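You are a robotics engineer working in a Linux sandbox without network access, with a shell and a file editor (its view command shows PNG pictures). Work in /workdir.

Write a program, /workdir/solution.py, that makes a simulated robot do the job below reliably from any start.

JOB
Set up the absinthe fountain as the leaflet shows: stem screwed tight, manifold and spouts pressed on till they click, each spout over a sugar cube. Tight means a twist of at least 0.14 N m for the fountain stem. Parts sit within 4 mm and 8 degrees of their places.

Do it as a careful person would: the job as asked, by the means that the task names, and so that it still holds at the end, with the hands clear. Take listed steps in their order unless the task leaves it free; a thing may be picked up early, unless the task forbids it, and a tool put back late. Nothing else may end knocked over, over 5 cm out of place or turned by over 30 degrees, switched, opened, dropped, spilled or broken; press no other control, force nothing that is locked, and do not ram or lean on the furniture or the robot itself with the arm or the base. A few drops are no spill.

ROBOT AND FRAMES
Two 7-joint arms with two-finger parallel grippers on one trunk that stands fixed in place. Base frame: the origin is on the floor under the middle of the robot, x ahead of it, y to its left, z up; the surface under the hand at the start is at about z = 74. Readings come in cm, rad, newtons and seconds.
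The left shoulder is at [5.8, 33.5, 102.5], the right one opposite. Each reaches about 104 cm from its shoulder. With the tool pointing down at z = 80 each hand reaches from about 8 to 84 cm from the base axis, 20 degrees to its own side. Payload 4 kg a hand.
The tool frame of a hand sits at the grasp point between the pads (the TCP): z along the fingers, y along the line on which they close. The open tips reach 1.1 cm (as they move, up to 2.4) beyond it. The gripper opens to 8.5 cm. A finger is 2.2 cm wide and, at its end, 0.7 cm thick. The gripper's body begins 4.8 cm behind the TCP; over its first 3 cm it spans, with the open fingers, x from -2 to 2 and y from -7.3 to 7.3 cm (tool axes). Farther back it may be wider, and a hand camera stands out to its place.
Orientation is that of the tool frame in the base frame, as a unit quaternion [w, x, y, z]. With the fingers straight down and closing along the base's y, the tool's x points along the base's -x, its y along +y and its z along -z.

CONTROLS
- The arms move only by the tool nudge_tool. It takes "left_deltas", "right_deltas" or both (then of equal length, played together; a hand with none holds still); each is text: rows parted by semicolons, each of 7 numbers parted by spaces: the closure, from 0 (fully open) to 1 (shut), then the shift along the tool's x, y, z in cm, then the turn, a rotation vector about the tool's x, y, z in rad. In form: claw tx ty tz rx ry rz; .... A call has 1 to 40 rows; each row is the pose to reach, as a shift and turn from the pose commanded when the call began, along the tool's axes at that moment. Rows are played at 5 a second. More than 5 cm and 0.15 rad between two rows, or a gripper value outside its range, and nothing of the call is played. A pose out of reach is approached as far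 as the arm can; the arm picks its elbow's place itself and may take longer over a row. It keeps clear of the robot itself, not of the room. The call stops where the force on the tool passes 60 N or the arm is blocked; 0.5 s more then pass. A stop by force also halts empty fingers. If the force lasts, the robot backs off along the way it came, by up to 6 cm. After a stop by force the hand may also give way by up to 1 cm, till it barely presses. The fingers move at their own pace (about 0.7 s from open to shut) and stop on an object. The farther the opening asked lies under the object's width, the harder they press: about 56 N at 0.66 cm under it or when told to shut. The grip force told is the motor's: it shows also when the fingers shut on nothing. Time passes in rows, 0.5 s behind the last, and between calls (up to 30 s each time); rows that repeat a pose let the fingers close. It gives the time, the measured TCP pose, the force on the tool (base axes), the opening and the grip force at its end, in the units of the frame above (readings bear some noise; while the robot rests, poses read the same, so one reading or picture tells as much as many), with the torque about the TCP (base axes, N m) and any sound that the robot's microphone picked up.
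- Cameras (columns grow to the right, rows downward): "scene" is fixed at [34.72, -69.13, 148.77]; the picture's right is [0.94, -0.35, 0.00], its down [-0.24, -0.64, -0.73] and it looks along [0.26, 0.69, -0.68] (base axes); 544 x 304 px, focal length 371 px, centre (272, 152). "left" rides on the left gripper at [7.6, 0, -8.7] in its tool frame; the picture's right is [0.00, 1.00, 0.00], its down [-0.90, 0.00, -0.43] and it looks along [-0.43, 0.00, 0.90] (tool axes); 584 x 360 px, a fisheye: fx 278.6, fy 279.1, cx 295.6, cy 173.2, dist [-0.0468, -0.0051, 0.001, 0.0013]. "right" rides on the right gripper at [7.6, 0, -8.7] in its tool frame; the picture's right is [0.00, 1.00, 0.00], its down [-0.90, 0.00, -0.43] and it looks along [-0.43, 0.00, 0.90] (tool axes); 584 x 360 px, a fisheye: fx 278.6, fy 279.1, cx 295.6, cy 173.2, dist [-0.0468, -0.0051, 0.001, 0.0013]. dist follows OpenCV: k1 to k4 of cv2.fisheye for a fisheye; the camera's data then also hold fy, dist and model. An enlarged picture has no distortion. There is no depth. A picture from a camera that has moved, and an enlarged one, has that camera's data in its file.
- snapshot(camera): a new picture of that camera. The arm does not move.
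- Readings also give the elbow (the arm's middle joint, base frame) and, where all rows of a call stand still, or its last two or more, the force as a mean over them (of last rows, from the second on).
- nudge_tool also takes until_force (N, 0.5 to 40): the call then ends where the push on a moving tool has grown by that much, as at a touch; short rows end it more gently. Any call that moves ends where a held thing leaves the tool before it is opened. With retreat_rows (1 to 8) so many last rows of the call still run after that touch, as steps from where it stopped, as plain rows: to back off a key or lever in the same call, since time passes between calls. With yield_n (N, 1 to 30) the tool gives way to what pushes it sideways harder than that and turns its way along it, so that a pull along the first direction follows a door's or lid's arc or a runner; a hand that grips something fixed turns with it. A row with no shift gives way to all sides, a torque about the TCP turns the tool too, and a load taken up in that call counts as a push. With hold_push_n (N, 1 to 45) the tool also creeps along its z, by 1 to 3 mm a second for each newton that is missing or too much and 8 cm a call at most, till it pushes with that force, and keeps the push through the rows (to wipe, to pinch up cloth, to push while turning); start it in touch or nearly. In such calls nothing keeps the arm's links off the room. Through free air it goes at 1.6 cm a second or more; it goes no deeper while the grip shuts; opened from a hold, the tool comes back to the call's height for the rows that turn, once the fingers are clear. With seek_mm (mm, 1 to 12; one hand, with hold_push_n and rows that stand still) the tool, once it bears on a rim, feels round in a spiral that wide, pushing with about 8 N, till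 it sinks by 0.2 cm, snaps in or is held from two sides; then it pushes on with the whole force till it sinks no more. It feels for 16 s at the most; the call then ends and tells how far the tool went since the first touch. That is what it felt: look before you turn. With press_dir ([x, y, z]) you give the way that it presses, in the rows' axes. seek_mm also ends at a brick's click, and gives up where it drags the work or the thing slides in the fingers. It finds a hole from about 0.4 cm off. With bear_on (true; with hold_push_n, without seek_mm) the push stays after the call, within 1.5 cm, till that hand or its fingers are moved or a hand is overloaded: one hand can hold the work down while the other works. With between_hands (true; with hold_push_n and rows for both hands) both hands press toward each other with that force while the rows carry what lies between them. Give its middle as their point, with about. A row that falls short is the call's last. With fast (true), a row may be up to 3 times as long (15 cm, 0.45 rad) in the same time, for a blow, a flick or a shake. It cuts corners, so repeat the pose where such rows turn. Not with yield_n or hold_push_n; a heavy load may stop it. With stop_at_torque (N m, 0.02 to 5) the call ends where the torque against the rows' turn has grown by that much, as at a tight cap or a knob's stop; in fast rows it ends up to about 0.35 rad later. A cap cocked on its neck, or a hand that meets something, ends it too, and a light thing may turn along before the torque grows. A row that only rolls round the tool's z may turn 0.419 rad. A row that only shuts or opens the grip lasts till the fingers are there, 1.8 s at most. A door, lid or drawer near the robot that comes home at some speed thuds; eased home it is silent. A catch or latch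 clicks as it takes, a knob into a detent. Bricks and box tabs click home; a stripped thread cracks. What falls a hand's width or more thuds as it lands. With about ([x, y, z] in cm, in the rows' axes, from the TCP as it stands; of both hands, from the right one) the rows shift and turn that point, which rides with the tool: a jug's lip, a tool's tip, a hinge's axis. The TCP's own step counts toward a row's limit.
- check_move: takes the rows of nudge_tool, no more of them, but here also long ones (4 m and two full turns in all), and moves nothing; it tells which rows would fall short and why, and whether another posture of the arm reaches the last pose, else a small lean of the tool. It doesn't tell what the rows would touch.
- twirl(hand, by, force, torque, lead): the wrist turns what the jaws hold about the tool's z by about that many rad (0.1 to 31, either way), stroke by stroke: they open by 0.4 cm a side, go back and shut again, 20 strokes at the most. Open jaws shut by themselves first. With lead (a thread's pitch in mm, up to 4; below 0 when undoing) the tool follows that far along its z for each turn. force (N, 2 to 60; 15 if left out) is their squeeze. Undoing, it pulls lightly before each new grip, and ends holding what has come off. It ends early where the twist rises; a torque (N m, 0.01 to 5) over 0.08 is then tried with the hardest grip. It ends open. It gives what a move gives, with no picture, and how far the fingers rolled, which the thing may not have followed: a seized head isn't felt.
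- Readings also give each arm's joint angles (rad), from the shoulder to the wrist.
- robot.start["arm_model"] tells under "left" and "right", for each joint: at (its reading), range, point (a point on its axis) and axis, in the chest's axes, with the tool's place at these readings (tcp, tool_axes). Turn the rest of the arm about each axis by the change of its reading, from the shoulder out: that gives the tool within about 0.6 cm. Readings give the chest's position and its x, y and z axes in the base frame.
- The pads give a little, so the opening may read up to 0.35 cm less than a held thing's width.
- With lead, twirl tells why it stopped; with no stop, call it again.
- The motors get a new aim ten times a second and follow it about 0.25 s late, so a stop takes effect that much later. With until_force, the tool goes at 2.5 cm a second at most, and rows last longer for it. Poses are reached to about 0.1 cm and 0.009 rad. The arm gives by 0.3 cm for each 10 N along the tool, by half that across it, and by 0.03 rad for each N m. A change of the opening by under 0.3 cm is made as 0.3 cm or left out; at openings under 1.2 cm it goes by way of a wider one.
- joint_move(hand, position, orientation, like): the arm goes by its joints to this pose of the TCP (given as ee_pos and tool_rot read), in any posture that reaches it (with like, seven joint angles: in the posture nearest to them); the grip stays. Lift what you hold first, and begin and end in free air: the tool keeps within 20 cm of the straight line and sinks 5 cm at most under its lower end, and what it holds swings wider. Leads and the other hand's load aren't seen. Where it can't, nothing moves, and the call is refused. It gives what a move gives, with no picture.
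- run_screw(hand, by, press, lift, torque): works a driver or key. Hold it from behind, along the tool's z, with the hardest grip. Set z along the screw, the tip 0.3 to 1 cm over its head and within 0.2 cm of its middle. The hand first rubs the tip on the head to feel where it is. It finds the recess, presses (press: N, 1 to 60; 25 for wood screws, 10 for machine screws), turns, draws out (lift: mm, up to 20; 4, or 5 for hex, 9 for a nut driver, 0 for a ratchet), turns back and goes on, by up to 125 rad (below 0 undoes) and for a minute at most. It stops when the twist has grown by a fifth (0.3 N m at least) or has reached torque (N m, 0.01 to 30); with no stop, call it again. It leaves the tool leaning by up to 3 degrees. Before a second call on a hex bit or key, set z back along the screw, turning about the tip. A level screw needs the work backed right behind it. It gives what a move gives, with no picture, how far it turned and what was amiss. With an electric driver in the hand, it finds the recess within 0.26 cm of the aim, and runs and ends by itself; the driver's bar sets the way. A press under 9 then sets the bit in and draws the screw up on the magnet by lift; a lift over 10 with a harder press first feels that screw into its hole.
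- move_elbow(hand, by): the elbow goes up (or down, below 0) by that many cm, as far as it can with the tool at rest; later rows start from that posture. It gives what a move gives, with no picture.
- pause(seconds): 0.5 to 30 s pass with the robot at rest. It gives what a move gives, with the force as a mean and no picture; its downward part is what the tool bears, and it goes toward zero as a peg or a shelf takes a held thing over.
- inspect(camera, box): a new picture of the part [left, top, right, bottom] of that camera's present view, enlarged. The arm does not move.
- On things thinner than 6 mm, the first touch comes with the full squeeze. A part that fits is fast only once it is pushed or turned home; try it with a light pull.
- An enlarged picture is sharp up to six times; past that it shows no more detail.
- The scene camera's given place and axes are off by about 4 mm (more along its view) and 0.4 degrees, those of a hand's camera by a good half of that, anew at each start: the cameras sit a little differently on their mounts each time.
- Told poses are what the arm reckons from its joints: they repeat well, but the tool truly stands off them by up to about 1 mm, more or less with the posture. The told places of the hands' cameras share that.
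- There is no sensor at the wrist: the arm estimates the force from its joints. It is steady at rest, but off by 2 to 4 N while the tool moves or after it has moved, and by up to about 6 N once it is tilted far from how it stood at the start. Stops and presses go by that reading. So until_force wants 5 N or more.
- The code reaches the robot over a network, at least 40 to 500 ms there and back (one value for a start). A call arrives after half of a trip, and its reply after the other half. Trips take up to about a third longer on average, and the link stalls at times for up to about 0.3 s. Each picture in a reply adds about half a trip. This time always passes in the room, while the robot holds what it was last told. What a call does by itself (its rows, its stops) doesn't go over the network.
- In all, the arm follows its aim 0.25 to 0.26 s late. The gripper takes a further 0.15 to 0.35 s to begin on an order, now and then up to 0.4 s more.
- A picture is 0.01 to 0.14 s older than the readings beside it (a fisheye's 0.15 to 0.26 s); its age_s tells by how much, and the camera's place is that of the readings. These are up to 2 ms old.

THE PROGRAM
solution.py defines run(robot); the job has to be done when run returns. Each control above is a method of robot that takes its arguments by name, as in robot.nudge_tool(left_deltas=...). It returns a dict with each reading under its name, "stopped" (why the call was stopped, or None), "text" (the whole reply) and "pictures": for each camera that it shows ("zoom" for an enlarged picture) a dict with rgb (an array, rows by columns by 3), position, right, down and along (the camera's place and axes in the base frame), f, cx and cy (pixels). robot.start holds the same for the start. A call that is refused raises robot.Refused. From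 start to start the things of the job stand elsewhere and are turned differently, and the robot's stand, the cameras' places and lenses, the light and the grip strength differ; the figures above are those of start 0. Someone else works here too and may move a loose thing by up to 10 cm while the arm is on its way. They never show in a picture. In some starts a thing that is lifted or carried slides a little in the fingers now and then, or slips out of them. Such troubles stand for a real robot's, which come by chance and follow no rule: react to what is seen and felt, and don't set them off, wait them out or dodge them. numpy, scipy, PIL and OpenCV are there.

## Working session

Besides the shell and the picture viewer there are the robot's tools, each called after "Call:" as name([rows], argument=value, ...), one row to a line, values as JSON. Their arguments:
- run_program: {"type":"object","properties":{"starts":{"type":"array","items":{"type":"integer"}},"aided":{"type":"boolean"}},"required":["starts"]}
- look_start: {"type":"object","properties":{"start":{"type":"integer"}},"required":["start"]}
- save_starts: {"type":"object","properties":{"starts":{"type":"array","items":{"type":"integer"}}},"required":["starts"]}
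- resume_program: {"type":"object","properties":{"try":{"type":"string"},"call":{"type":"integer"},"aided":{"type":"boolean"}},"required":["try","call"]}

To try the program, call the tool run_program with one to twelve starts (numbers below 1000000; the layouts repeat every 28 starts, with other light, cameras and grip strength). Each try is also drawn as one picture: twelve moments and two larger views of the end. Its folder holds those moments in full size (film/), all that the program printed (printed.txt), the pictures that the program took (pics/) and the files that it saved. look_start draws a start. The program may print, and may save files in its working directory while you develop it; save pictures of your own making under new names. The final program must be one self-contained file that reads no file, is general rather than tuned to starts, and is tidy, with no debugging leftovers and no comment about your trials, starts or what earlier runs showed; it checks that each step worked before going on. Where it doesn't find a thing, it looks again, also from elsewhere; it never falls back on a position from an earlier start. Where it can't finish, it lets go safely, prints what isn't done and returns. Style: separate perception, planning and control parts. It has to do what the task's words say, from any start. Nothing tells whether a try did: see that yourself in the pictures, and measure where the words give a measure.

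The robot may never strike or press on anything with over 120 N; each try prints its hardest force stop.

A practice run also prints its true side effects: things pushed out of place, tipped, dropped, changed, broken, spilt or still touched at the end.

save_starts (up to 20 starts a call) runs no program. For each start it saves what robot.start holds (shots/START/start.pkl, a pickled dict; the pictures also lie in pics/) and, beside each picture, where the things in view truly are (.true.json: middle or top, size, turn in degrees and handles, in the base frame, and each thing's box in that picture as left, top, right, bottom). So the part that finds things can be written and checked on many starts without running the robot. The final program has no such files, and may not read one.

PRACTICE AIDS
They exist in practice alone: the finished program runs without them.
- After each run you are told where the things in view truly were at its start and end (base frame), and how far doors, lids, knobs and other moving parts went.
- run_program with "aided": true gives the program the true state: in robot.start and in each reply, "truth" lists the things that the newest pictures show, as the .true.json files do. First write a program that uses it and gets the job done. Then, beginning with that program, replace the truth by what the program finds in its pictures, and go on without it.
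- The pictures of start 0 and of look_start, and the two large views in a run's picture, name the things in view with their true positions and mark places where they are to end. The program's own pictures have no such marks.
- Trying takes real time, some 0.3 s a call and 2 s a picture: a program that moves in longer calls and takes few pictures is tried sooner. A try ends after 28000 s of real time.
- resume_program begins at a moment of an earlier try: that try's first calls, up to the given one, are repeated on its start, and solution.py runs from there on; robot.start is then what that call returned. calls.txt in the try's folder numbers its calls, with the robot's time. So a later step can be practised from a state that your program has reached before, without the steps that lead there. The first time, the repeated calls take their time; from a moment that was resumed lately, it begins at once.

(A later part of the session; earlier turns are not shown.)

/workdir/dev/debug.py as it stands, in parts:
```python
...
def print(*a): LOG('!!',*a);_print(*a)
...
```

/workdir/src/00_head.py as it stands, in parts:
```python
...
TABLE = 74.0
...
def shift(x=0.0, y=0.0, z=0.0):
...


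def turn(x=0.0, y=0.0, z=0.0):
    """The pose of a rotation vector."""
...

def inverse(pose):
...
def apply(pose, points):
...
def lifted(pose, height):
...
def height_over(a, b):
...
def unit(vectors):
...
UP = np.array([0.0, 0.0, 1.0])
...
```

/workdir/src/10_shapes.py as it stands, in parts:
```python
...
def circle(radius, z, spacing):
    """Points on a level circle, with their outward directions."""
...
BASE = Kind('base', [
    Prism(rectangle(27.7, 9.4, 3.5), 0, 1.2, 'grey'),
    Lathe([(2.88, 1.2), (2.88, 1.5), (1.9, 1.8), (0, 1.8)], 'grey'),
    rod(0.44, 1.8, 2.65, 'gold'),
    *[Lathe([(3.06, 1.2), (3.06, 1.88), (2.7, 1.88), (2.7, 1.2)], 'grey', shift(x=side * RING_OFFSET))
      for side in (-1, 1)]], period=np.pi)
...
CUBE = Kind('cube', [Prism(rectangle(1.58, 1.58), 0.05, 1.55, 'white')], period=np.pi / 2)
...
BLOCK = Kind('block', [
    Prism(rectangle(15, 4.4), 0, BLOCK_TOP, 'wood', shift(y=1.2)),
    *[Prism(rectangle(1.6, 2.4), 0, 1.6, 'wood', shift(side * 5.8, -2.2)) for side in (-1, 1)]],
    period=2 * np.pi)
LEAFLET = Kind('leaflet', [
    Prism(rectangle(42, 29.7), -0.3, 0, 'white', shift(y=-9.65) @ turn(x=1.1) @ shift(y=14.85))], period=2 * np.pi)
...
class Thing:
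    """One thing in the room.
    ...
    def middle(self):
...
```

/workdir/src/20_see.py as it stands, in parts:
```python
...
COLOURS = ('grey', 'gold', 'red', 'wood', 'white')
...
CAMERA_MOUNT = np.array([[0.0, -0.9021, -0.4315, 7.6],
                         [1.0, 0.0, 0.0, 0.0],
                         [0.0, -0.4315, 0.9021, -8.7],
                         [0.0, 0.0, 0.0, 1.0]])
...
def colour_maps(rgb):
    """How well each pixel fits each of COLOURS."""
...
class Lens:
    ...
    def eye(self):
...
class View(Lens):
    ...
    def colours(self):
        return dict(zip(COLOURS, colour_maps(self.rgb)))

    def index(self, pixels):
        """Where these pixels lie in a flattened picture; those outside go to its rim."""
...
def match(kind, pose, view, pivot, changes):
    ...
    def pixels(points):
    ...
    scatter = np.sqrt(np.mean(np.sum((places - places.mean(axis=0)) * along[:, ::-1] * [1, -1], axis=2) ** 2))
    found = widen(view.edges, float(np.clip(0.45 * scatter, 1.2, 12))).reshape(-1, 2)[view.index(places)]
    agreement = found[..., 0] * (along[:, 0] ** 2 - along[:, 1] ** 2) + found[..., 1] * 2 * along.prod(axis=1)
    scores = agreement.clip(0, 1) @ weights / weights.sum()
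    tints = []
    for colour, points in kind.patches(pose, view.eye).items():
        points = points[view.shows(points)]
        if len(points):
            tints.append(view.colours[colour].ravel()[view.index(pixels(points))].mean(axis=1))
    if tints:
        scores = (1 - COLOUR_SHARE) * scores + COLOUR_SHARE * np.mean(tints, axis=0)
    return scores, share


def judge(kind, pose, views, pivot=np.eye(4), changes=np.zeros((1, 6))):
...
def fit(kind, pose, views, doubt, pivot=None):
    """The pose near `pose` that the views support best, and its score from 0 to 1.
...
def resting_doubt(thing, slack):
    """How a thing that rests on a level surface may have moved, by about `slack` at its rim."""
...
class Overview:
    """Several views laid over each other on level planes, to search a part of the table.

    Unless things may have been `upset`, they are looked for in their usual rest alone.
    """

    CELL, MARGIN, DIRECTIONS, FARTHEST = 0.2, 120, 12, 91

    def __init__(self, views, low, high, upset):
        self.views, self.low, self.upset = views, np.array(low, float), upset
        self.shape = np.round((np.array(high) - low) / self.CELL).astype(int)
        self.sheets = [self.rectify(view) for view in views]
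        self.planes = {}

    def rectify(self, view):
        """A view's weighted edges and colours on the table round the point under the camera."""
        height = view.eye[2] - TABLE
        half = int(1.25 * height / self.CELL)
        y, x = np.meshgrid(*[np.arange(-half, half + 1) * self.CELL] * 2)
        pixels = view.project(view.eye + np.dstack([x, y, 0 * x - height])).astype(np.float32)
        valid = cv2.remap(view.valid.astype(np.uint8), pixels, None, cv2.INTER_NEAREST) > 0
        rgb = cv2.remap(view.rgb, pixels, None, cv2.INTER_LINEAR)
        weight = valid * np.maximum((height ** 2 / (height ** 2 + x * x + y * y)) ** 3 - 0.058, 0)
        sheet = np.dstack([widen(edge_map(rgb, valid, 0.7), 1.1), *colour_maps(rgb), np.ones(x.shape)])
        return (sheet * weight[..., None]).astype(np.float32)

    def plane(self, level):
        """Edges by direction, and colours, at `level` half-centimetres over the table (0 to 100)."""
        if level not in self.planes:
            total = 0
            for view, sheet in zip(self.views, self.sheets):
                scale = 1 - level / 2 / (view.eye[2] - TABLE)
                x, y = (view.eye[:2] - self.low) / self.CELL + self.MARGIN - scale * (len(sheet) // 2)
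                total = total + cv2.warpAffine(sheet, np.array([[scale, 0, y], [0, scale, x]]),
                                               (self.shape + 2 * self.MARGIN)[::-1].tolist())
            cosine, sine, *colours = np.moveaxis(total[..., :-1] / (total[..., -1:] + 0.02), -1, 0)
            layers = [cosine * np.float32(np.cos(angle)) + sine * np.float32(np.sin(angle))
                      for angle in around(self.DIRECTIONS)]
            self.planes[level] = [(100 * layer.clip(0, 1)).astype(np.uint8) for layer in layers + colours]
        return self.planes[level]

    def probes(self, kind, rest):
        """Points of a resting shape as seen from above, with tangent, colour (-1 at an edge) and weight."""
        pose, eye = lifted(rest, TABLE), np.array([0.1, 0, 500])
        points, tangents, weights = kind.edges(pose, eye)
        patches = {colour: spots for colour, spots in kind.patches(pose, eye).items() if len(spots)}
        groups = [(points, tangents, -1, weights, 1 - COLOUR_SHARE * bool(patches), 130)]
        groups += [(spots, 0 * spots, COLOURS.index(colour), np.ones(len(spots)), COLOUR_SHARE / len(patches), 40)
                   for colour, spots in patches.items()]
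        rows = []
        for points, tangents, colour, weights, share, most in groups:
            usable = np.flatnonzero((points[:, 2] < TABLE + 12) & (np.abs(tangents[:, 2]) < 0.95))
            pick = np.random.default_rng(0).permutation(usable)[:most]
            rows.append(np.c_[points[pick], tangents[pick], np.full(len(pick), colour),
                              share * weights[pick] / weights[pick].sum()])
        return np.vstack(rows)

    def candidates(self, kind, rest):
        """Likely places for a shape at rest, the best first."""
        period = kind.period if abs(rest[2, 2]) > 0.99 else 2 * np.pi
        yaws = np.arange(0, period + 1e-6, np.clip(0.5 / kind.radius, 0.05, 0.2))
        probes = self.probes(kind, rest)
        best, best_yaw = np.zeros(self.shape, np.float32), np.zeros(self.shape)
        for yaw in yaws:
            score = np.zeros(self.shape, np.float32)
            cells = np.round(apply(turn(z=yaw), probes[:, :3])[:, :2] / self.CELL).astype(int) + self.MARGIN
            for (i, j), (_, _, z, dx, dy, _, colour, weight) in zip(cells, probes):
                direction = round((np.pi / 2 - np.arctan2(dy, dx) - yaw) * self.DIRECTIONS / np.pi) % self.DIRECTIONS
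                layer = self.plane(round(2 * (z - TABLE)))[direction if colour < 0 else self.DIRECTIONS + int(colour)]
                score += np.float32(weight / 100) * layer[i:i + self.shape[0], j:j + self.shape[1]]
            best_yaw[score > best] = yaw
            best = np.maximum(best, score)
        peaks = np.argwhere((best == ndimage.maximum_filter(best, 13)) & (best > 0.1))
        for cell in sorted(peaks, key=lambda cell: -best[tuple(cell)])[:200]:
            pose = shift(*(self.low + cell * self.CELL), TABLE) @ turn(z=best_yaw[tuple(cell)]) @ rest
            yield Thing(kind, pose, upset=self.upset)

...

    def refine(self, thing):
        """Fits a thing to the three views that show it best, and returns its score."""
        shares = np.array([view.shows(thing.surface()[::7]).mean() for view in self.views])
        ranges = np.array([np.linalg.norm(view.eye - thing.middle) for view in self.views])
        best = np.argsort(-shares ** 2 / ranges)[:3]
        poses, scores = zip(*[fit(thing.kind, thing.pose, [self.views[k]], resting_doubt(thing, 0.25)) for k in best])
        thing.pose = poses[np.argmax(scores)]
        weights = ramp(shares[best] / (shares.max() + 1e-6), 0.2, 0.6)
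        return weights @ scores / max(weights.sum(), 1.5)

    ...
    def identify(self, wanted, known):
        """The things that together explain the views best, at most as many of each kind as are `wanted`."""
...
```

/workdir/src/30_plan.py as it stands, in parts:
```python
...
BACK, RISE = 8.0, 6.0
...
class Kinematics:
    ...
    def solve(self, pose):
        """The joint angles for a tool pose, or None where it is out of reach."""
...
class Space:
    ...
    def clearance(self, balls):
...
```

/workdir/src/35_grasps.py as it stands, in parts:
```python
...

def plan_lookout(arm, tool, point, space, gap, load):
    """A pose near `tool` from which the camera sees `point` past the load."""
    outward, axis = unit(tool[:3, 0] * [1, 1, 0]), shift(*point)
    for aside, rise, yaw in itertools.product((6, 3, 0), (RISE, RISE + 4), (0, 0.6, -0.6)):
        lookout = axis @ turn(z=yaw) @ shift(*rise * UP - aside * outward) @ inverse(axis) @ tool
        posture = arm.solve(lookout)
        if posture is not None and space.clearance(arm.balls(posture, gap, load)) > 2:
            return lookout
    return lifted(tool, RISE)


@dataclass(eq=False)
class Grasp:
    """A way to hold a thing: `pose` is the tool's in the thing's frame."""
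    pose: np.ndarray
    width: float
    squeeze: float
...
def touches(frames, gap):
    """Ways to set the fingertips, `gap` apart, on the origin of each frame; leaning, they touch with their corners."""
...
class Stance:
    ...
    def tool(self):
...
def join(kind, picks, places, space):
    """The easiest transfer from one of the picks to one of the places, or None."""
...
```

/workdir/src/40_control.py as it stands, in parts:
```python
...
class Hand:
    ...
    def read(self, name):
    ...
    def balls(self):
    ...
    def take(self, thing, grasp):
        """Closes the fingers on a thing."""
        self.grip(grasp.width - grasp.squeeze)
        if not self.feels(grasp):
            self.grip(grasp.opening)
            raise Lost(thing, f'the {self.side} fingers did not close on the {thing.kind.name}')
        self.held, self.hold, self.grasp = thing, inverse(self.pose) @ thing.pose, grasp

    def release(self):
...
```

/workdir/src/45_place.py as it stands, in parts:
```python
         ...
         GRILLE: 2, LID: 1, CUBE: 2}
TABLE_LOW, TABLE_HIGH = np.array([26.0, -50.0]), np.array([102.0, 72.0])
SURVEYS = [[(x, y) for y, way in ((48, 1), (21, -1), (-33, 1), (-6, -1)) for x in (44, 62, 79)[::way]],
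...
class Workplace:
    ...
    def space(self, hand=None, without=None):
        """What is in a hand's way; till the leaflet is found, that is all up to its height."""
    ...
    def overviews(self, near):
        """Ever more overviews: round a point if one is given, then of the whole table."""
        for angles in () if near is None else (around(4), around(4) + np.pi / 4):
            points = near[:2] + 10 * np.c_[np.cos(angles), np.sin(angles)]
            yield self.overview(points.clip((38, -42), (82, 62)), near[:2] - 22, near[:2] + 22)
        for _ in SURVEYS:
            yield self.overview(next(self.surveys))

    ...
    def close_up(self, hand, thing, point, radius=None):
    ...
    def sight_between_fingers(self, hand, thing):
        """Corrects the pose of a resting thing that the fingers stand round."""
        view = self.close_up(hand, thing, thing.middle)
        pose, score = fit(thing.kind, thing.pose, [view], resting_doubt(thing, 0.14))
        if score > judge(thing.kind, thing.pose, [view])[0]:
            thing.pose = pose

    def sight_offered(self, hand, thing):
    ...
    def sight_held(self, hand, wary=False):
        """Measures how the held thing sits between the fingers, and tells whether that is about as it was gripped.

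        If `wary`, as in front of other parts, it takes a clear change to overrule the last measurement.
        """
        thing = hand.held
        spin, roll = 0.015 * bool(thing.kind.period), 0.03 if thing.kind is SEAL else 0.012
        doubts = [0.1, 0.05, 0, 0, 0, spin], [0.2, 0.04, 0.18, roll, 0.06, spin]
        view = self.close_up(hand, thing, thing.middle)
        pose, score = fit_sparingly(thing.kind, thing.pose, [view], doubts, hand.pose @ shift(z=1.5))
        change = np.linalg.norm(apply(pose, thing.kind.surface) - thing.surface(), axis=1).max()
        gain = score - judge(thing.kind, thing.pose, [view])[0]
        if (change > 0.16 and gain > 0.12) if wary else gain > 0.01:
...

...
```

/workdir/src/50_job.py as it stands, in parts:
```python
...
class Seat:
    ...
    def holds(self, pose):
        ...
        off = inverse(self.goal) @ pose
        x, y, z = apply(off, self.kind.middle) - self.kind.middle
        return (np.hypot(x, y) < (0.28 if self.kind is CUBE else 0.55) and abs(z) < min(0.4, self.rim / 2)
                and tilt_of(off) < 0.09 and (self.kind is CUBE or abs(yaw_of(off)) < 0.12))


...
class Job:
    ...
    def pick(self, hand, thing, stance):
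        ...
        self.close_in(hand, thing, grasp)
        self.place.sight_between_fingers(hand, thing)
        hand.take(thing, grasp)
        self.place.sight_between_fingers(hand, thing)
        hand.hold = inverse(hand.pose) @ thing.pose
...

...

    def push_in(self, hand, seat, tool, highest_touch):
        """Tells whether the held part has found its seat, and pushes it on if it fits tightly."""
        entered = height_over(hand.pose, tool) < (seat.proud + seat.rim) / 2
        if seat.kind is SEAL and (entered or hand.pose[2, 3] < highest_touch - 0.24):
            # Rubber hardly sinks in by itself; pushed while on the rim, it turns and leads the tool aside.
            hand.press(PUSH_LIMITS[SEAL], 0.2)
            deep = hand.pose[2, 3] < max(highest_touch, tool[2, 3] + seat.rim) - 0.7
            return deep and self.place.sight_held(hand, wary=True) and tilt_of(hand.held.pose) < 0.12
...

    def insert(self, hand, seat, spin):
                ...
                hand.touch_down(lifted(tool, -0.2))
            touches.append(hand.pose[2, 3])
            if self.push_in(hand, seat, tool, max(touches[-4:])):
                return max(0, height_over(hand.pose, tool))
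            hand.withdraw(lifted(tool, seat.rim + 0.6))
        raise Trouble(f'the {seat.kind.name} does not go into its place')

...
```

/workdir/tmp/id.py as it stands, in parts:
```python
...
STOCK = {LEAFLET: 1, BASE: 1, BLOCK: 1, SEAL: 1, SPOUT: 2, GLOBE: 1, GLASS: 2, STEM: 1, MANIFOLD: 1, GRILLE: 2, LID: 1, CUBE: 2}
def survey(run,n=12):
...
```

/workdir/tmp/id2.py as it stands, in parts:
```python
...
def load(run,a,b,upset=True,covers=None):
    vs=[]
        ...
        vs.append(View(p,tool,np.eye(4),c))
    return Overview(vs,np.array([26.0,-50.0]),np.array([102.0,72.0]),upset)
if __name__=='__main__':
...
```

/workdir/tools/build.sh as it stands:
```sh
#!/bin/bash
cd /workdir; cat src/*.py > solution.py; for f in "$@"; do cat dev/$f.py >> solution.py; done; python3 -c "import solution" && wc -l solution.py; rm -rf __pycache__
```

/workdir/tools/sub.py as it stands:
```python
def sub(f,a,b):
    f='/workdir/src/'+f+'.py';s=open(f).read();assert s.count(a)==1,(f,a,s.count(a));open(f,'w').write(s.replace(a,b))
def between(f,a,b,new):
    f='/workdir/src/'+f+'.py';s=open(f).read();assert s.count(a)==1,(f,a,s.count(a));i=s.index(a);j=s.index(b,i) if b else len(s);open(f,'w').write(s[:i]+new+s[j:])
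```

```bash
cd /workdir && python3 - <<'E'
import re,glob
for f in sorted(glob.glob('/workdir/runs/03[237]_*/log.txt')):
    on=False;o=[]
    def flush():
        global o
        if o: print(f.split('/')[3][:11].replace('start',''),' '.join(o))
        o=[]
    for l in open(f):
        if l.startswith('== plan'): flush();on=' seal ' in l;z0=None;ins=False
        if not on: continue
        if 'insert/sight_held' in l: ins=True
        if l.startswith('!!') or 'press_home' in l or 'look_over' in l: ins=False
        m=re.search(r'nudge (\S*) p=(\S+) (\S+) (\S+) F=(\S+) (\S+) (\S+)',l)
        if not(m and ins): continue
        z=float(m[4])
        if m[1]=='until_force=6':
            z0=z0 or z;o.append(f'{(z-z0)*100:.0f}');pz=None
        elif float(m[7])>11:
            s=f'P{(z-z0)*100:.0f}'
            if o[-1][0]=='P': o[-1]=s
            else: o.append(s)
    flush()
E
```

```text
032_0 0 2 2 3 -2 3 3 3 1 -1 3 3 2 1 7 1 6 -35 -49 P-236
032_3 0 -8 -10 P-136
032_32 0 -46 -53 P-130
032_7 0 -18 P-201
033_29 0 -79 -79 P-227
033_3 0 -52 -56 P-232
033_30 0 6 4 8 15 15 16 11 11 -24 -24 P-223
033_33 0 -3 4 2 -1 4 -2 0 6 5 5 2 2 10 7 5 -7 4 7 19 9 5 14 4 24 9 10 10 15 9 11 15 4 10 9 14 16 12 10 18
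033_33 0 1 -32 -36 P-182
033_34 0 -1 35 12 0 -1 P-75
033_34 0 -16 1 3 -37 -37 P-167
037_36 0 -33 -53 P-231
037_37 0 0 -2 3 -2 1 3 0 -2 -1 1 -2 1 1 3 -1 0 2 0 1 3 7 1 -1 3 -18 2 2 1 1 2 5 1 -1 0 2 2 4 4 2
037_37 0 -2 1 1 2 0 -14 2 0 3 3 2 3 1 -16 2 -2 3 2 4 4 5 3 2 0 2 1 4 3 0 4 3 -1 4 2 3 3 4 1 4
037_37 0 3 -22 -32 P-236
037_38 0 -6 P-153
037_39 0 0 -7 -2 -8 37 38 0 -5 P-206
037_40 0 -34 -54 P-240
037_41 0 -18 P-182
```

```bash
cd /workdir && python3 tools/cl.py 037_start38 spout 60 "sight|==|!!|TROUBLE|left the|heard" | grep -v "insert/held" | cut -c1-160; grep -B3 "TROUBLE" runs/037_start38/log.txt | cut -c1-200; echo; grep -B12 -A3 "^!!" runs/037_start36/log.txt | cut -c1-220
```

```text
== plan spout 78.6 -7.0 74.8 L1.7 w2.53 tilt 30 > L2.0 w2.53 tilt 30 relay 36.9 0.5 74.8
255 sight_/ spou .63(.21) mv .46 -.30 .00 .3 t9.0 |d .14 -.08 .05 t90 z73.9
#261 l nudge_tool TROUBLE the spout slipped out of the left hand
261 l  p 78.57 -5.51 82.77 F 1.6 -1.5 -1.5 g1.55/0.1 the held thing left the tool; the commanded pose is now the measured o
!! Setback: the spout slipped out of the left hand.
== found 1 of 1 [('spout', '78.0 -6.6 74.8', 90)]
== plan spout 78.0 -6.6 74.8 R1.8 w2.53 tilt 30 meet L3.6 w1.4 tilt 0 final 51.1 25.1 89.5
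#278    sight_loose/<genexpr> spout s=0.63 (was 0.47 0.63/0.65) moved -0.09 -0.14 0.00 1.2deg c=77.78 -6.69 74.75 tilt=90.0 yaw=152.0 | TRUE d=-0.02 0
#284 r nudge_tool TROUBLE the spout slipped out of the right hand
284 r  p 76.67 -5.34 82.77 F -1.4 -0.2 1.1 g1.53/0.1 the held thing left the tool; the commanded pose is now the measured o
!! Setback: the spout slipped out of the right hand.
== found 1 of 1 [('spout', '72.1 -4.7 74.8', 90)]
== plan spout 72.1 -4.7 74.8 R3.3 w2.53 tilt 15 meet L4.0 w1.4 tilt 10 final 51.1 25.1 89.5
#300    sight_loose/<genexpr> spout s=0.61 (was 0.41 0.61/0.64) moved -0.17 0.20 0.00 0.5deg c=71.86 -4.42 74.75 tilt=90.0 yaw=140.9 | TRUE d=-0.04 0.
326 sight_/ mani .75(.70) mv -.01 .02 .00 1.6 t.0 |d .04 -.01 .05 t0 z86.8
371 l  p 50.17 25.21 92.09 F -3.7 -0.5 23.7 g1.36/38.6 heard: snap
== plan spout 37.8 -27.1 74.8 R0.0 w2.53 tilt 0 meet L1.7 w1.4 tilt 0 final 57.8 24.1 89.5
379 sight_/ spou .61(.40) mv .14 .05 .00 .5 t9.0 |d .10 .27 .05 t90 z73.9
#401 l joint_move TROUBLE the spout slipped out of the left hand
401 l  p 49.07 -6.35 95.42 F 2.5 -0.6 -0.2 g0.43/0.0 heard: thud | stopped (left hand): the held thing left the tool; the c
!! Setback: the spout slipped out of the left hand.
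== found 1 of 1 [('spout', '49.6 -1.7 74.8', 90)]
== plan spout 49.6 -1.7 74.8 R0.2 w2.53 tilt 0 meet L2.0 w1.4 tilt 10 final 57.8 24.1 89.5
#418    sight_loose/<genexpr> spout s=0.63 (was 0.40 0.63/0.66) moved 0.06 -0.17 0.00 0.1deg c=49.51 -1.84 74.75 tilt=90.0 yaw=158.0 | TRUE d=0.01 0.1
443 sight_/ mani .75(.67) mv .04 .03 .00 .4 t.0 |d .07 .01 .05 t0 z86.8
486 l  p 58.44 24.10 92.27 F -3.2 0.4 12.4 g1.36/38.0 heard: snap
#258    pick/sight_between_fingers spout s=0.67 (was 0.41) moved -0.16 0.01 0.00 0.1deg c=78.78 -7.27 74.75 tilt=90.0 yaw=125.9 | TRUE d=-0.02 -0.07 0.05 tilt=90 yaw=126.0 z=[73.9, 75.5]
#259 585.0 l nudge  p=78.52 -5.54 76.81 F=1.8 -0.8 -0.3 g=2.48/36.9 
#260    pick/sight_between_fingers spout s=0.66 (was 0.43) moved 0.13 -0.03 0.00 1.0deg c=78.91 -7.30 74.75 tilt=90.0 yaw=124.9 | TRUE d=0.11 -0.10 0.05 tilt=90 yaw=125.0 z=[73.9, 75.6]
#261 l nudge_tool TROUBLE the spout slipped out of the left hand
--
#281    pick/sight_between_fingers spout s=0.61 (was 0.60) moved 0.01 -0.01 0.00 0.1deg c=77.80 -6.69 74.75 tilt=90.0 yaw=152.1 | TRUE d=-0.00 0.21 0.05 tilt=90 yaw=152.0 z=[73.9, 75.5]
#282 662.4 r nudge  p=76.61 -5.29 76.78 F=-1.7 -1.9 2.0 g=2.52/38.6 
#283    pick/sight_between_fingers spout s=0.58 (was 0.41) moved 0.08 0.09 0.00 1.8deg c=77.88 -6.60 74.75 tilt=90.0 yaw=150.3 | TRUE d=-0.02 0.20 -0.05 tilt=91 yaw=151.0 z=[73.9, 75.6]
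#284 r nudge_tool TROUBLE the spout slipped out of the right hand
--
#398 889.9 r nudge  p=34.38 -29.14 91.31 F=2.0 -2.2 1.1 g=4.56/0.0 
#399    hand_over/sight_held spout s=0.72 (was 0.64 0.69/0.72) moved -0.02 -0.01 -0.05 1.0deg c=36.80 -19.77 90.61 tilt=0.7 yaw=168.5 | TRUE d=0.00 -0.07 0.01 tilt=1 yaw=169.0 z=[88.6, 92.5]
#400 903.4 r joint  p=33.02 -45.98 106.02 F=0.9 -0.8 -0.8 g=4.56/0.0 
#401 l joint_move TROUBLE the spout slipped out of the left hand

#310 693.6 l nudge  p=46.96 13.97 100.19 F=1.2 1.9 -1.3 g=2.79/0.0 
#311    look_over/sightings spout s=0.70 (was 0.66 0.70/0.71/0.71) moved -0.05 -0.02 0.00 0.2deg c=49.92 14.58 89.99 tilt=0.0 yaw=13.8 | TRUE d=0.02 -0.02 -0.01 tilt=0 yaw=14.0 z=[88.1, 92.0]
== plan spout 53.0 -36.2 74.8 R0.1 w2.53 tilt 0 meet L2.0 w1.4 tilt 0 final 40.3 12.3 89.5
#312 695.6 r nudge  p=33.05 -46.03 105.98 F=-1.0 1.3 -0.5 g=4.55/0.1 
#313 706.2 l joint  p=32.97 46.04 105.99 F=1.5 0.6 -1.2 g=2.79/0.1 
#314 717.2 r joint  p=52.82 -37.07 84.55 F=-0.2 0.9 0.4 g=4.55/0.0 
#315    sight_loose/sight spout s=0.58 (was 0.31) moved -0.30 0.10 0.00 0.3deg c=52.76 -36.18 74.75 tilt=90.0 yaw=-54.9 | TRUE d=0.16 0.02 0.05 tilt=90 yaw=-55.0 z=[73.9, 75.5]
#316 718.7 r nudge  p=52.46 -37.03 81.27 F=0.2 0.8 0.4 g=4.55/0.0 
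#317 721.4 r nudge until_force=9 p=52.44 -37.01 76.53 F=0.9 1.3 -0.1 g=4.55/0.1 
#318    pick/sight_between_fingers spout s=0.00 (was 0.00) moved 0.01 0.03 0.00 0.1deg c=52.77 -36.16 74.75 tilt=90.0 yaw=-54.8 | TRUE d=-6.53 -2.66 0.05 tilt=90 yaw=-54.0 z=[73.9, 75.5]
#319 723.3 r nudge  p=52.44 -37.01 76.54 F=0.8 1.3 -0.2 g=1.56/0.1 
#320 724.5 r nudge  p=52.44 -37.01 76.54 F=0.8 1.2 -0.2 g=4.55/0.1 
!! Setback: the right fingers did not close on the spout.
#321 726.2 l nudge  p=32.98 46.03 105.98 F=0.9 1.3 -1.4 g=8.51/0.1 
#322 727.8 r nudge  p=52.44 -36.97 84.58 F=-0.2 0.6 -1.6 g=4.55/0.1 
#323 729.2 r nudge  p=52.44 -36.97 84.56 F=-0.1 0.5 -1.7 g=8.51/0.0 
```

```bash
cd /workdir && cat > tmp/e1.py <<'E'
exec(open('/workdir/tools/sub.py').read())
between('30_plan','def plan_lookout(',None,'''def plan_lookout(arm, tool, point, space, gap, load):
    """A pose near `tool` from which the camera sees `point` past the load."""
    outward, axis = unit(tool[:3, 0] * [1, 1, 0]), shift(*point)
    for margin, back, rise, yaw, aside in itertools.product((1.2, 0), (6, 3, 0), (RISE, RISE + 4), (0, 0.6, -0.6),
                                                            (0, 3.5, -3.5)):
        way = rise * UP - back * outward + aside * np.cross(UP, outward)
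        lookout = axis @ turn(z=yaw) @ shift(*way) @ inverse(axis) @ tool
        posture = arm.solve(lookout)
        sightline = np.linspace(CAMERA_MOUNT[:3, 3], apply(inverse(lookout), point), 40)
        if (posture is not None and cKDTree(load).query(sightline)[0].min() > margin
                and space.clearance(arm.balls(posture, gap, load)) > 2):
            return lookout
    return lifted(tool, RISE)


''')
sub('40_control','''        self.held, self.hold, self.grasp = thing, inverse(self.pose) @ thing.pose, grasp
''','''        hold = inverse(self.pose) @ thing.pose
        self.held, self.hold, self.grasp = thing, shift(y=-(hold @ grasp.pose)[1, 3]) @ hold, grasp
        thing.pose = self.pose @ self.hold
''')
sub('40_control','"""Closes the fingers on a thing."""','"""Closes the fingers on a thing, which brings it to their middle."""')
sub('45_place','''        """Corrects the pose of a resting thing that the fingers stand round."""
        view = self.close_up(hand, thing, thing.middle)
        pose, score = fit(thing.kind, thing.pose, [view], resting_doubt(thing, 0.14))
        if score > judge(thing.kind, thing.pose, [view])[0]:
            thing.pose = pose
''','''        """Corrects the pose of a resting thing that the fingers stand round."""
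        view = self.close_up(hand, thing, thing.middle)
        pose, score = fit(thing.kind, thing.pose, [view], resting_doubt(thing, 0.14))
        if score > judge(thing.kind, thing.pose, [view])[0]:
            thing.pose = pose
''')
sub('45_place','''        doubts = [0.1, 0.05, 0, 0, 0, spin], [0.2, 0.04, 0.18, roll, 0.06, spin]
''','''        doubts = np.array([[0.1, 0.05, 0, 0, 0, spin], [0.2, 0.04, 0.18, roll, 0.06, spin]])
        if thing.kind in HIDDEN_BY_FINGERS:
            doubts[:, 1::2] = 0
''')
sub('45_place','''TABLE_LOW, TABLE_HIGH =''','''HIDDEN_BY_FINGERS = (CUBE,)
TABLE_LOW, TABLE_HIGH =''')
sub('50_job','''        self.place.sight_between_fingers(hand, thing)
        hand.hold = inverse(hand.pose) @ thing.pose
''','''        if thing.kind not in HIDDEN_BY_FINGERS:
            self.place.sight_between_fingers(hand, thing)
            hand.hold = inverse(hand.pose) @ thing.pose
''')
sub('50_job','''    def push_in(self, hand, seat, tool, highest_touch):''','''    def push_in(self, hand, seat, tool, usual_touch):''')
sub('50_job','hand.pose[2, 3] < highest_touch - 0.24','hand.pose[2, 3] < usual_touch - 0.12')
sub('50_job','max(highest_touch, tool','max(usual_touch, tool')
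sub('50_job','''            touches.append(hand.pose[2, 3])
            if self.push_in(hand, seat, tool, max(touches[-4:])):
                return max(0, height_over(hand.pose, tool))
''','''            usual_touch = np.median(touches[-5:] or [hand.pose[2, 3]])
            touches.append(hand.pose[2, 3])
            if self.push_in(hand, seat, tool, usual_touch):
                return max(0, height_over(hand.pose, tool))
''')
sub('50_job','(0.28 if self.kind is CUBE','(0.25 if self.kind is CUBE')
E
python3 tmp/e1.py; tools/build.sh debug; grep -h "look_over/sightings cube" runs/03[37]_*/log.txt | awk '{print $4,$8,$9}' | tr '\n' ';' | cut -c1-1500
```

```text
1981 solution.py
s=0.67 moved 0.01;s=0.80 moved -0.05;s=0.47 moved 0.00;s=0.50 moved -0.06;s=0.77 moved 0.11;s=0.79 moved 0.08;s=0.80 moved 0.12;s=0.43 moved 0.07;s=0.73 moved 0.03;s=0.70 moved -0.03;s=0.75 moved 0.03;s=0.50 moved 0.00;s=0.66 moved -0.04;s=0.54 moved 0.12;s=0.73 moved 0.13;s=0.39 moved 0.10;s=0.75 moved 0.13;s=0.74 moved 0.01;s=0.69 moved 0.05;s=0.66 moved 0.01;s=0.55 moved 0.04;s=0.72 moved 0.01;s=0.77 moved -0.06;s=0.61 moved 0.01;s=0.54 moved -0.02;s=0.74 moved 0.08;s=0.78 moved 0.08;s=0.56 moved 0.10;s=0.50 moved 0.07;s=0.68 moved 0.04;s=0.72 moved 0.09;s=0.46 moved 0.03;s=0.71 moved 0.09;s=0.73 moved -0.04;s=0.77 moved -0.00;s=0.58 moved -0.05;s=0.54 moved -0.00;s=0.79 moved 0.04;s=0.80 moved 0.06;s=0.52 moved 0.05;s=0.62 moved 0.07;s=0.77 moved 0.08;s=0.71 moved 0.04;s=0.48 moved 0.09;s=0.84 moved 0.04;Traceback (most recent call last):
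  File "/workdir/tmp/e1.py", line 2, in <module>
    between('30_plan','def plan_lookout(',None,'''def plan_lookout(arm, tool, point, space, gap, load):
    ~~~~~~~^^^^^^^^^^^^^^^^^^^^^^^^^^^^^^^^^^^^^^^^^^^^^^^^^^^^^^^^^^^^^^^^^^^^^^^^^^^^^^^^^^^^^^^^^^^^
        """A pose near `tool` from which the camera sees `point` past the load."""
        ^^^^^^^^^^^^^^^^^^^^^^^^^^^^^^^^^^^^^^^^^^^^^^^^^^^^^^^^^^^^^^^^^^^^^^^^^^
    ...<12 lines>...
    
    
    ''')
    ^^^^
  File "<string>", line 4, in between
AssertionError: ('/workdir/src/30_plan.py', 'def plan_lookout(', 0)
```

```bash
cd /workdir && grep -n "def plan_lookout" src/*.py; python3 - <<'E'
s=open('/workdir/tmp/e1.py').read()
s=s.replace("between('30_plan','def plan_lookout(',None,","between('35_grasps','def plan_lookout(','@dataclass(eq=False)\\nclass Grasp',")
i=s.index("sub('40_control','''        self.held");j=s.index("sub('45_place','''        doubts = [0.1")
s=s[:i]+s[j:]
s=s.replace('''        if thing.kind not in HIDDEN_BY_FINGERS:
            self.place.sight_between_fingers(hand, thing)
            hand.hold = inverse(hand.pose) @ thing.pose
''','''        if thing.kind in HIDDEN_BY_FINGERS:
            hand.hold = shift(y=-(hand.hold @ grasp.pose)[1, 3]) @ hand.hold
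        else:
            self.place.sight_between_fingers(hand, thing)
            hand.hold = inverse(hand.pose) @ thing.pose
''').replace("'''HIDDEN_BY_FINGERS = (CUBE,)\n","'''HIDDEN_BY_FINGERS = (CUBE,)  # Gripped, these show no sides; they are taken to sit midway between the pads.\n")
open('/workdir/tmp/e1.py','w').write(s)
E
python3 tmp/e1.py; tools/build.sh debug
```

```text
src/35_grasps.py:14:def plan_lookout(arm, tool, point, space, gap, load):
1992 solution.py
```

Call:
run_program(starts=[56,57,58,59,60,61,62,63], aided=true)

```text
start 56: the simulator could not run this start; take another

start 57: the simulator could not run this start; take another

start 58: the simulator could not run this start; take another

start 59: the simulator could not run this start; take another

start 60: the simulator could not run this start; take another

start 61: the simulator could not run this start; take another

start 62: the simulator could not run this start; take another

start 63: the simulator could not run this start; take another
```

```bash
cd /workdir; df -h /workdir /tmp | cat; du -sh runs tmp; ls runs | tail -4; free -m; ps aux --sort=-%mem | head -5 | cut -c1-160; python3 -c "import solution; print('imports ok')"; rm -rf __pycache__
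```

```text
Filesystem      Size  Used Avail Use% Mounted on
/dev/vda        252G  6.0G   76G   8% /
/dev/vda        252G  6.0G   76G   8% /
4.4G	runs
220M	tmp
038_start60
038_start61
038_start62
038_start63
               total        used        free      shared  buff/cache   available
Mem:            3984         327        3703          13         156        3657
Swap:              0           0           0
USER       PID %CPU %MEM    VSZ   RSS TTY      STAT START   TIME COMMAND
root         1  0.2  0.3  67604 14816 ?        S<Ll Dec30   2:26 /process_api --firecracker-init --addr 0.0.0.0:2024 --max-ws-buffer-size 32768 --block-local-co
agent    10532  0.0  0.1   7112  4236 ?        R    05:01   0:00 ps aux --sort=-%mem
agent      451  0.0  0.0   6248  3480 ?        Ss   Dec30   0:00 bash /dev/fd/3
imports ok
```

```bash
cd /workdir && ls -la runs/038_start56 runs/038_start63 | head -20; tail -3 runs/038_start56/* 2>/dev/null | cut -c1-200 | head -20
```

```text
runs/038_start56:
total 116
drwxr-xr-x  4 agent agent  4096 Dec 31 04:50 .
drwxr-xr-x 77 agent agent  4096 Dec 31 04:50 ..
drwxr-xr-x  2 agent agent  4096 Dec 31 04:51 .link
-rw-r--r--  1 agent agent  1480 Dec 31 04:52 log.txt
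drwxr-xr-x  2 agent agent  4096 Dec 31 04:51 pics
-rw-r--r--  1 agent agent     0 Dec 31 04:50 printed.txt
-rw-r--r--  1 agent agent 97184 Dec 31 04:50 solution.py

runs/038_start63:
total 116
drwxr-xr-x  4 agent agent  4096 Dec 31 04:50 .
drwxr-xr-x 77 agent agent  4096 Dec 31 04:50 ..
drwxr-xr-x  2 agent agent  4096 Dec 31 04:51 .link
-rw-r--r--  1 agent agent  1403 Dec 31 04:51 log.txt
drwxr-xr-x  2 agent agent  4096 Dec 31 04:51 pics
-rw-r--r--  1 agent agent     0 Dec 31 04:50 printed.txt
-rw-r--r--  1 agent agent 97184 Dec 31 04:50 solution.py
```

```bash
cd /workdir && for s in 56 59 63; do tail -n 2 runs/038_start$s/log.txt | cut -c1-150; done; wc -l runs/038_*/log.txt | tr '\n' ' '; cat > tmp/mem.py <<'E'
exec(open('/workdir/tmp/id.py').read().split("\nif __name__")[0])
import resource
rss=lambda:resource.getrusage(resource.RUSAGE_SELF).ru_maxrss//1024
print('start',rss());o=survey('037_start36');print('overview',rss());things=[]
for kinds in ([LEAFLET],[BASE],[BLOCK],STOCK):
    w={k:c-sum(t.kind is k for t in things) for k,c in STOCK.items() if k in kinds};w={k:c for k,c in w.items() if c}
    things+=o.identify(w,things);print(len(things),rss(),len(o.planes))
print(o.sheets[0].shape,o.plane(0)[0].shape)
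E
python3 tmp/mem.py
```

```text
== found 1 of 1 [('base', '50.8 11.4 75.3', 0)]
== found 1 of 1 [('block', '68.6 -7.9 75.0', 0)]
== found 1 of 1 [('base', '43.8 10.9 75.3', 0)]
== found 1 of 1 [('block', '64.9 -10.2 75.0', 0)]
== found 1 of 1 [('base', '57.5 20.9 75.3', 0)]
== found 1 of 1 [('block', '71.6 -11.8 75.0', 0)]
   23 runs/038_start56/log.txt    23 runs/038_start57/log.txt    23 runs/038_start58/log.txt    22 runs/038_start59/log.txt    23 runs/038_start60/log.txt    23 runs/038_start61/log.txt    22 runs/038_start62/log.txt    22 runs/038_start63/log.txt   181 total start 96
overview 259
1 416 17
2 458 18
3 458 18
16 517 21
(493, 493, 8) (620, 850)
```

```bash
cd /workdir; rm -rf runs/038_*; cp -r src tmp/src_038; cat > tmp/e1.py <<'E'
exec(open('/workdir/tools/sub.py').read())
sub('20_see','    CELL, MARGIN, DIRECTIONS, FARTHEST = 0.2, 120, 12, 91\n','    CELL, FARTHEST = 0.2, 91\n')
sub('20_see','''        return (sheet * weight[..., None]).astype(np.float32)
''','''        return (sheet * (8000 * weight[..., None]).astype(np.float32)).astype(np.int16)
''')
sub('20_see','np.ones(x.shape)])','valid])')
between('20_see','    def plane(self, level):','    def probes(','''    def plane(self, z):
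        """The two layers of edges and those of the colours, in per cent, at a height."""
        height = round(2 * (z - TABLE)) / 2
        if height not in self.planes:
            total = np.zeros((*self.shape, 3 + len(COLOURS)), np.float32)
            for view, sheet in zip(self.views, self.sheets):
                scale = 1 - height / (view.eye[2] - TABLE)
                x, y = (view.eye[:2] - self.low) / self.CELL - scale * (len(sheet) // 2)
                total += cv2.warpAffine(sheet, np.array([[scale, 0, y], [0, scale, x]]), self.shape[::-1].tolist())
            layers = np.moveaxis(total[..., :-1] / (total[..., -1:] + 160), -1, 0)
            layers[:2] /= np.maximum(np.hypot(*layers[:2]), 1)
            self.planes[height] = np.ascontiguousarray(100 * layers, np.int8)
        return self.planes[height]

''')
between('20_see','    def candidates(self, kind, rest):','    def refine(','''    def support(self, probes, yaw):
        """How well the views agree with probes that are turned by `yaw`, for each cell of their origin."""
        total = np.zeros(self.shape, np.uint16)
        cells = np.round(apply(turn(z=yaw), probes[:, :3])[:, :2] / self.CELL).astype(int)
        for cell, (_, _, z, dx, dy, _, colour, weight) in zip(cells, probes):
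            origins, spots = [tuple(map(slice, np.maximum(way, 0), np.maximum(self.shape + np.minimum(way, 0), 0)))
                              for way in (-cell, cell)]
            layers, angle = self.plane(z)[:, *spots], np.pi - 2 * (np.arctan2(dy, dx) + yaw)
            if colour >= 0:
                layers, angle = layers[[2 + int(colour)] * 2], 0
            total[origins] += cv2.addWeighted(layers[0], 500 * weight * np.cos(angle),
                                              layers[1], 500 * weight * np.sin(angle), 0, dtype=cv2.CV_16U)
        return total / np.float32(50000)

    def candidates(self, kind, rest):
        """Likely places for a shape at rest, the best first."""
        period = kind.period if abs(rest[2, 2]) > 0.99 else 2 * np.pi
        probes = self.probes(kind, rest)
        best, best_yaw = np.zeros(self.shape, np.float32), np.zeros(self.shape)
        for yaw in np.arange(0, period + 1e-6, np.clip(0.5 / kind.radius, 0.05, 0.2)):
            score = self.support(probes, yaw)
            best_yaw[score > best] = yaw
            best = np.maximum(best, score)
        peaks = np.argwhere((best == ndimage.maximum_filter(best, 13)) & (best > 0.1))
        for cell in sorted(peaks, key=lambda cell: -best[tuple(cell)])[:200]:
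            pose = shift(*(self.low + cell * self.CELL), TABLE) @ turn(z=best_yaw[tuple(cell)]) @ rest
            yield Thing(kind, pose, upset=self.upset)

    def plausible(self, thing):
        """Whether a thing would lie within reach with bare table round it, and not on a leaflet or the floor."""
        ring = thing.middle[:2] + circle(thing.kind.radius + 1, 0, 0.5)[0][:, :2]
        rows, columns = ((ring - self.low) / self.CELL).astype(int).clip(0, self.shape - 1).T
        colours = dict(zip(COLOURS, self.plane(TABLE)[2:, rows, columns]))
        cluttered = np.maximum(colours['grey'], colours['wood']).mean() > 35
        return thing.kind is LEAFLET or thing.middle[0] < self.FARTHEST and not cluttered

''')
sub('20_see','return dict(zip(COLOURS, colour_maps(self.rgb)))','return dict(zip(COLOURS, np.float16(colour_maps(self.rgb))))')
sub('20_see','view.index(pixels(points))].mean(axis=1))','view.index(pixels(points))].mean(axis=1, dtype=float))')
sub('45_place','TABLE_LOW, TABLE_HIGH = np.array([26.0, -50.0]), np.array([102.0, 72.0])','TABLE_LOW, TABLE_HIGH = np.array([22.0, -56.0]), np.array([104.0, 74.0])')
sub('45_place','near[:2] - 22, near[:2] + 22','near[:2] - 26, near[:2] + 26')
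E
python3 tmp/e1.py; sed -i 's/np.array(\[26.0,-50.0\]),np.array(\[102.0,72.0\])/np.array([22.0,-56.0]),np.array([104.0,74.0])/' tmp/id.py tmp/id2.py; python3 --version; time python3 tmp/mem.py 2>&1 | tail -8 | cut -c1-200
```

```text
Python 3.13.15
start 96
overview 193
1 236 17
2 255 18
3 255 18
16 278 21
(493, 493, 8) (410, 650)
real	0m45.067s
user	0m57.569s
sys	0m0.538s
```

```bash
cd /workdir && (python3 tmp/id.py 032_start0 032_start7 033_start29 033_start34 037_start37 037_start39 > tmp/o1.txt 2>&1 & python3 tmp/id.py 033_start36 036_start57 037_start38 037_start40 037_start41 032_start3; wait; cat tmp/o1.txt) | cut -c1-260
```

```text
033_start36 16 62s leafl.71 base.73 block.69/cub.70 seal.92 spout.65 spout.61 globe.57 glass.64/glo.60 glass.56/glo.47 stem.53/cub.44 manif.76 grill.71/lid.73 grill.70/lid.72 lid.66/gri.61 cube.69/blo.69 cube.70/blo.69
[('globe', [82.0, -29.0]), ('glass', [60.0, 40.0]), ('glass', [66.0, 24.0])]
036_start57 16 64s leafl.74 base.73 block.73/cub.73 seal.89 spout.57 spout.55 globe.58/lea.52 glass.71/glo.59 glass.62/glo.53 stem.56/cub.46 manif.71 grill.80/lid.81 grill.76/lid.76 lid.66/gri.58 cube.71/blo.73 cube.73/blo.73
037_start38 16 63s leafl.77 base.71 block.75/cub.76 seal.89 spout.56 spout.59 globe.61 glass.67/glo.61 glass.60 stem.52 manif.74 grill.64/lid.70 grill.63/lid.68 lid.69/gri.60 cube.76/blo.75 cube.68/blo.75
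037_start40 16 62s leafl.47 base.65 block.67/cub.72 seal.89 spout.58 spout.55 globe.58 glass.55 glass.50/glo.39 stem.55 manif.67 grill.67/lid.69 grill.60/lid.64 lid.66/gri.59 cube.72/blo.67 cube.68/blo.67
037_start41 16 47s leafl.69 base.75 block.78/cub.78 seal.93 spout.65 spout.60 globe.69 glass.66 glass.67 stem.55 manif.73 grill.78/lid.78 grill.77/lid.78 lid.69/gri.63 cube.78/blo.78 cube.72/blo.78
032_start3 16 48s leafl.66 base.77 block.78/cub.72 seal.91 spout.62 spout.67 globe.71 glass.62 glass.62 stem.61 manif.72 grill.63/lid.65 grill.73/lid.75 lid.68/gri.61 cube.72/blo.78 cube.71/blo.78
032_start0 16 63s leafl.73 base.67 block.74/cub.72 seal.93 spout.60 spout.62 globe.71 glass.51/glo.48 glass.50/glo.44 stem.52 manif.73 grill.68/lid.71 grill.67/lid.73 lid.70/gri.61 cube.72/blo.74 cube.71/blo.74
032_start7 16 62s leafl.72 base.65 block.72/cub.73 seal.88 spout.64 spout.60 globe.59 glass.48 glass.47 stem.52/cub.45 manif.61 grill.72/lid.74 grill.68/lid.69 lid.65/gri.61 cube.73/blo.72 cube.68/blo.72
033_start29 16 65s leafl.66 base.70 block.74/cub.73 seal.89 spout.60 spout.55 globe.60 glass.58/glo.54 glass.55/glo.46 stem.58 manif.71 grill.68/lid.73 grill.65/lid.68 lid.64/gri.56 cube.73/blo.74 cube.70/blo.74
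033_start34 16 61s leafl.81 base.62 block.67/cub.72 seal.71 spout.61 spout.60 globe.63 glass.66 glass.57 stem.50 manif.74 grill.71/lid.71 grill.64/lid.69 lid.65/gri.58 cube.72/blo.67 cube.69/blo.67
037_start37 16 49s leafl.60 base.67 block.67/cub.69 seal.73 spout.54 spout.50 globe.65 glass.58 glass.61/glo.50 stem.55 manif.71 grill.65/lid.69 grill.54/lid.60 lid.63/gri.56 cube.69/blo.67 cube.68/blo.67
037_start39 16 48s leafl.66 base.69 block.72/cub.73 seal.91 spout.63 spout.61 globe.68 glass.65 glass.64 stem.56 manif.71 grill.75/lid.76 grill.74/lid.75 lid.67/gri.58 cube.73/blo.72 cube.68/blo.72
```

```bash
cd /workdir && tools/build.sh debug; grep -h "found.*leaflet" runs/037_start{37,40}/log.txt; python3 - <<'E'
import sys;sys.path[:0]=['/workdir/tools']
import glob,json
for s in (9,12,37,40):
    for f in glob.glob(f'/workdir/shots/{s}/**/*scene.true.json',recursive=True):
        print(s,[(t['centre'],t['yaw']) for t in json.load(open(f)) if 'leaflet' in t['name']])
E
```

```text
1999 solution.py
== found 1 of 1 [('leaflet', '87.2 4.5 87.2', 0)]
== found 1 of 1 [('leaflet', '61.2 -49.6 87.2', 0)]Traceback (most recent call last):
  File "<stdin>", line 5, in <module>
TypeError: string indices must be integers, not 'str'
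```

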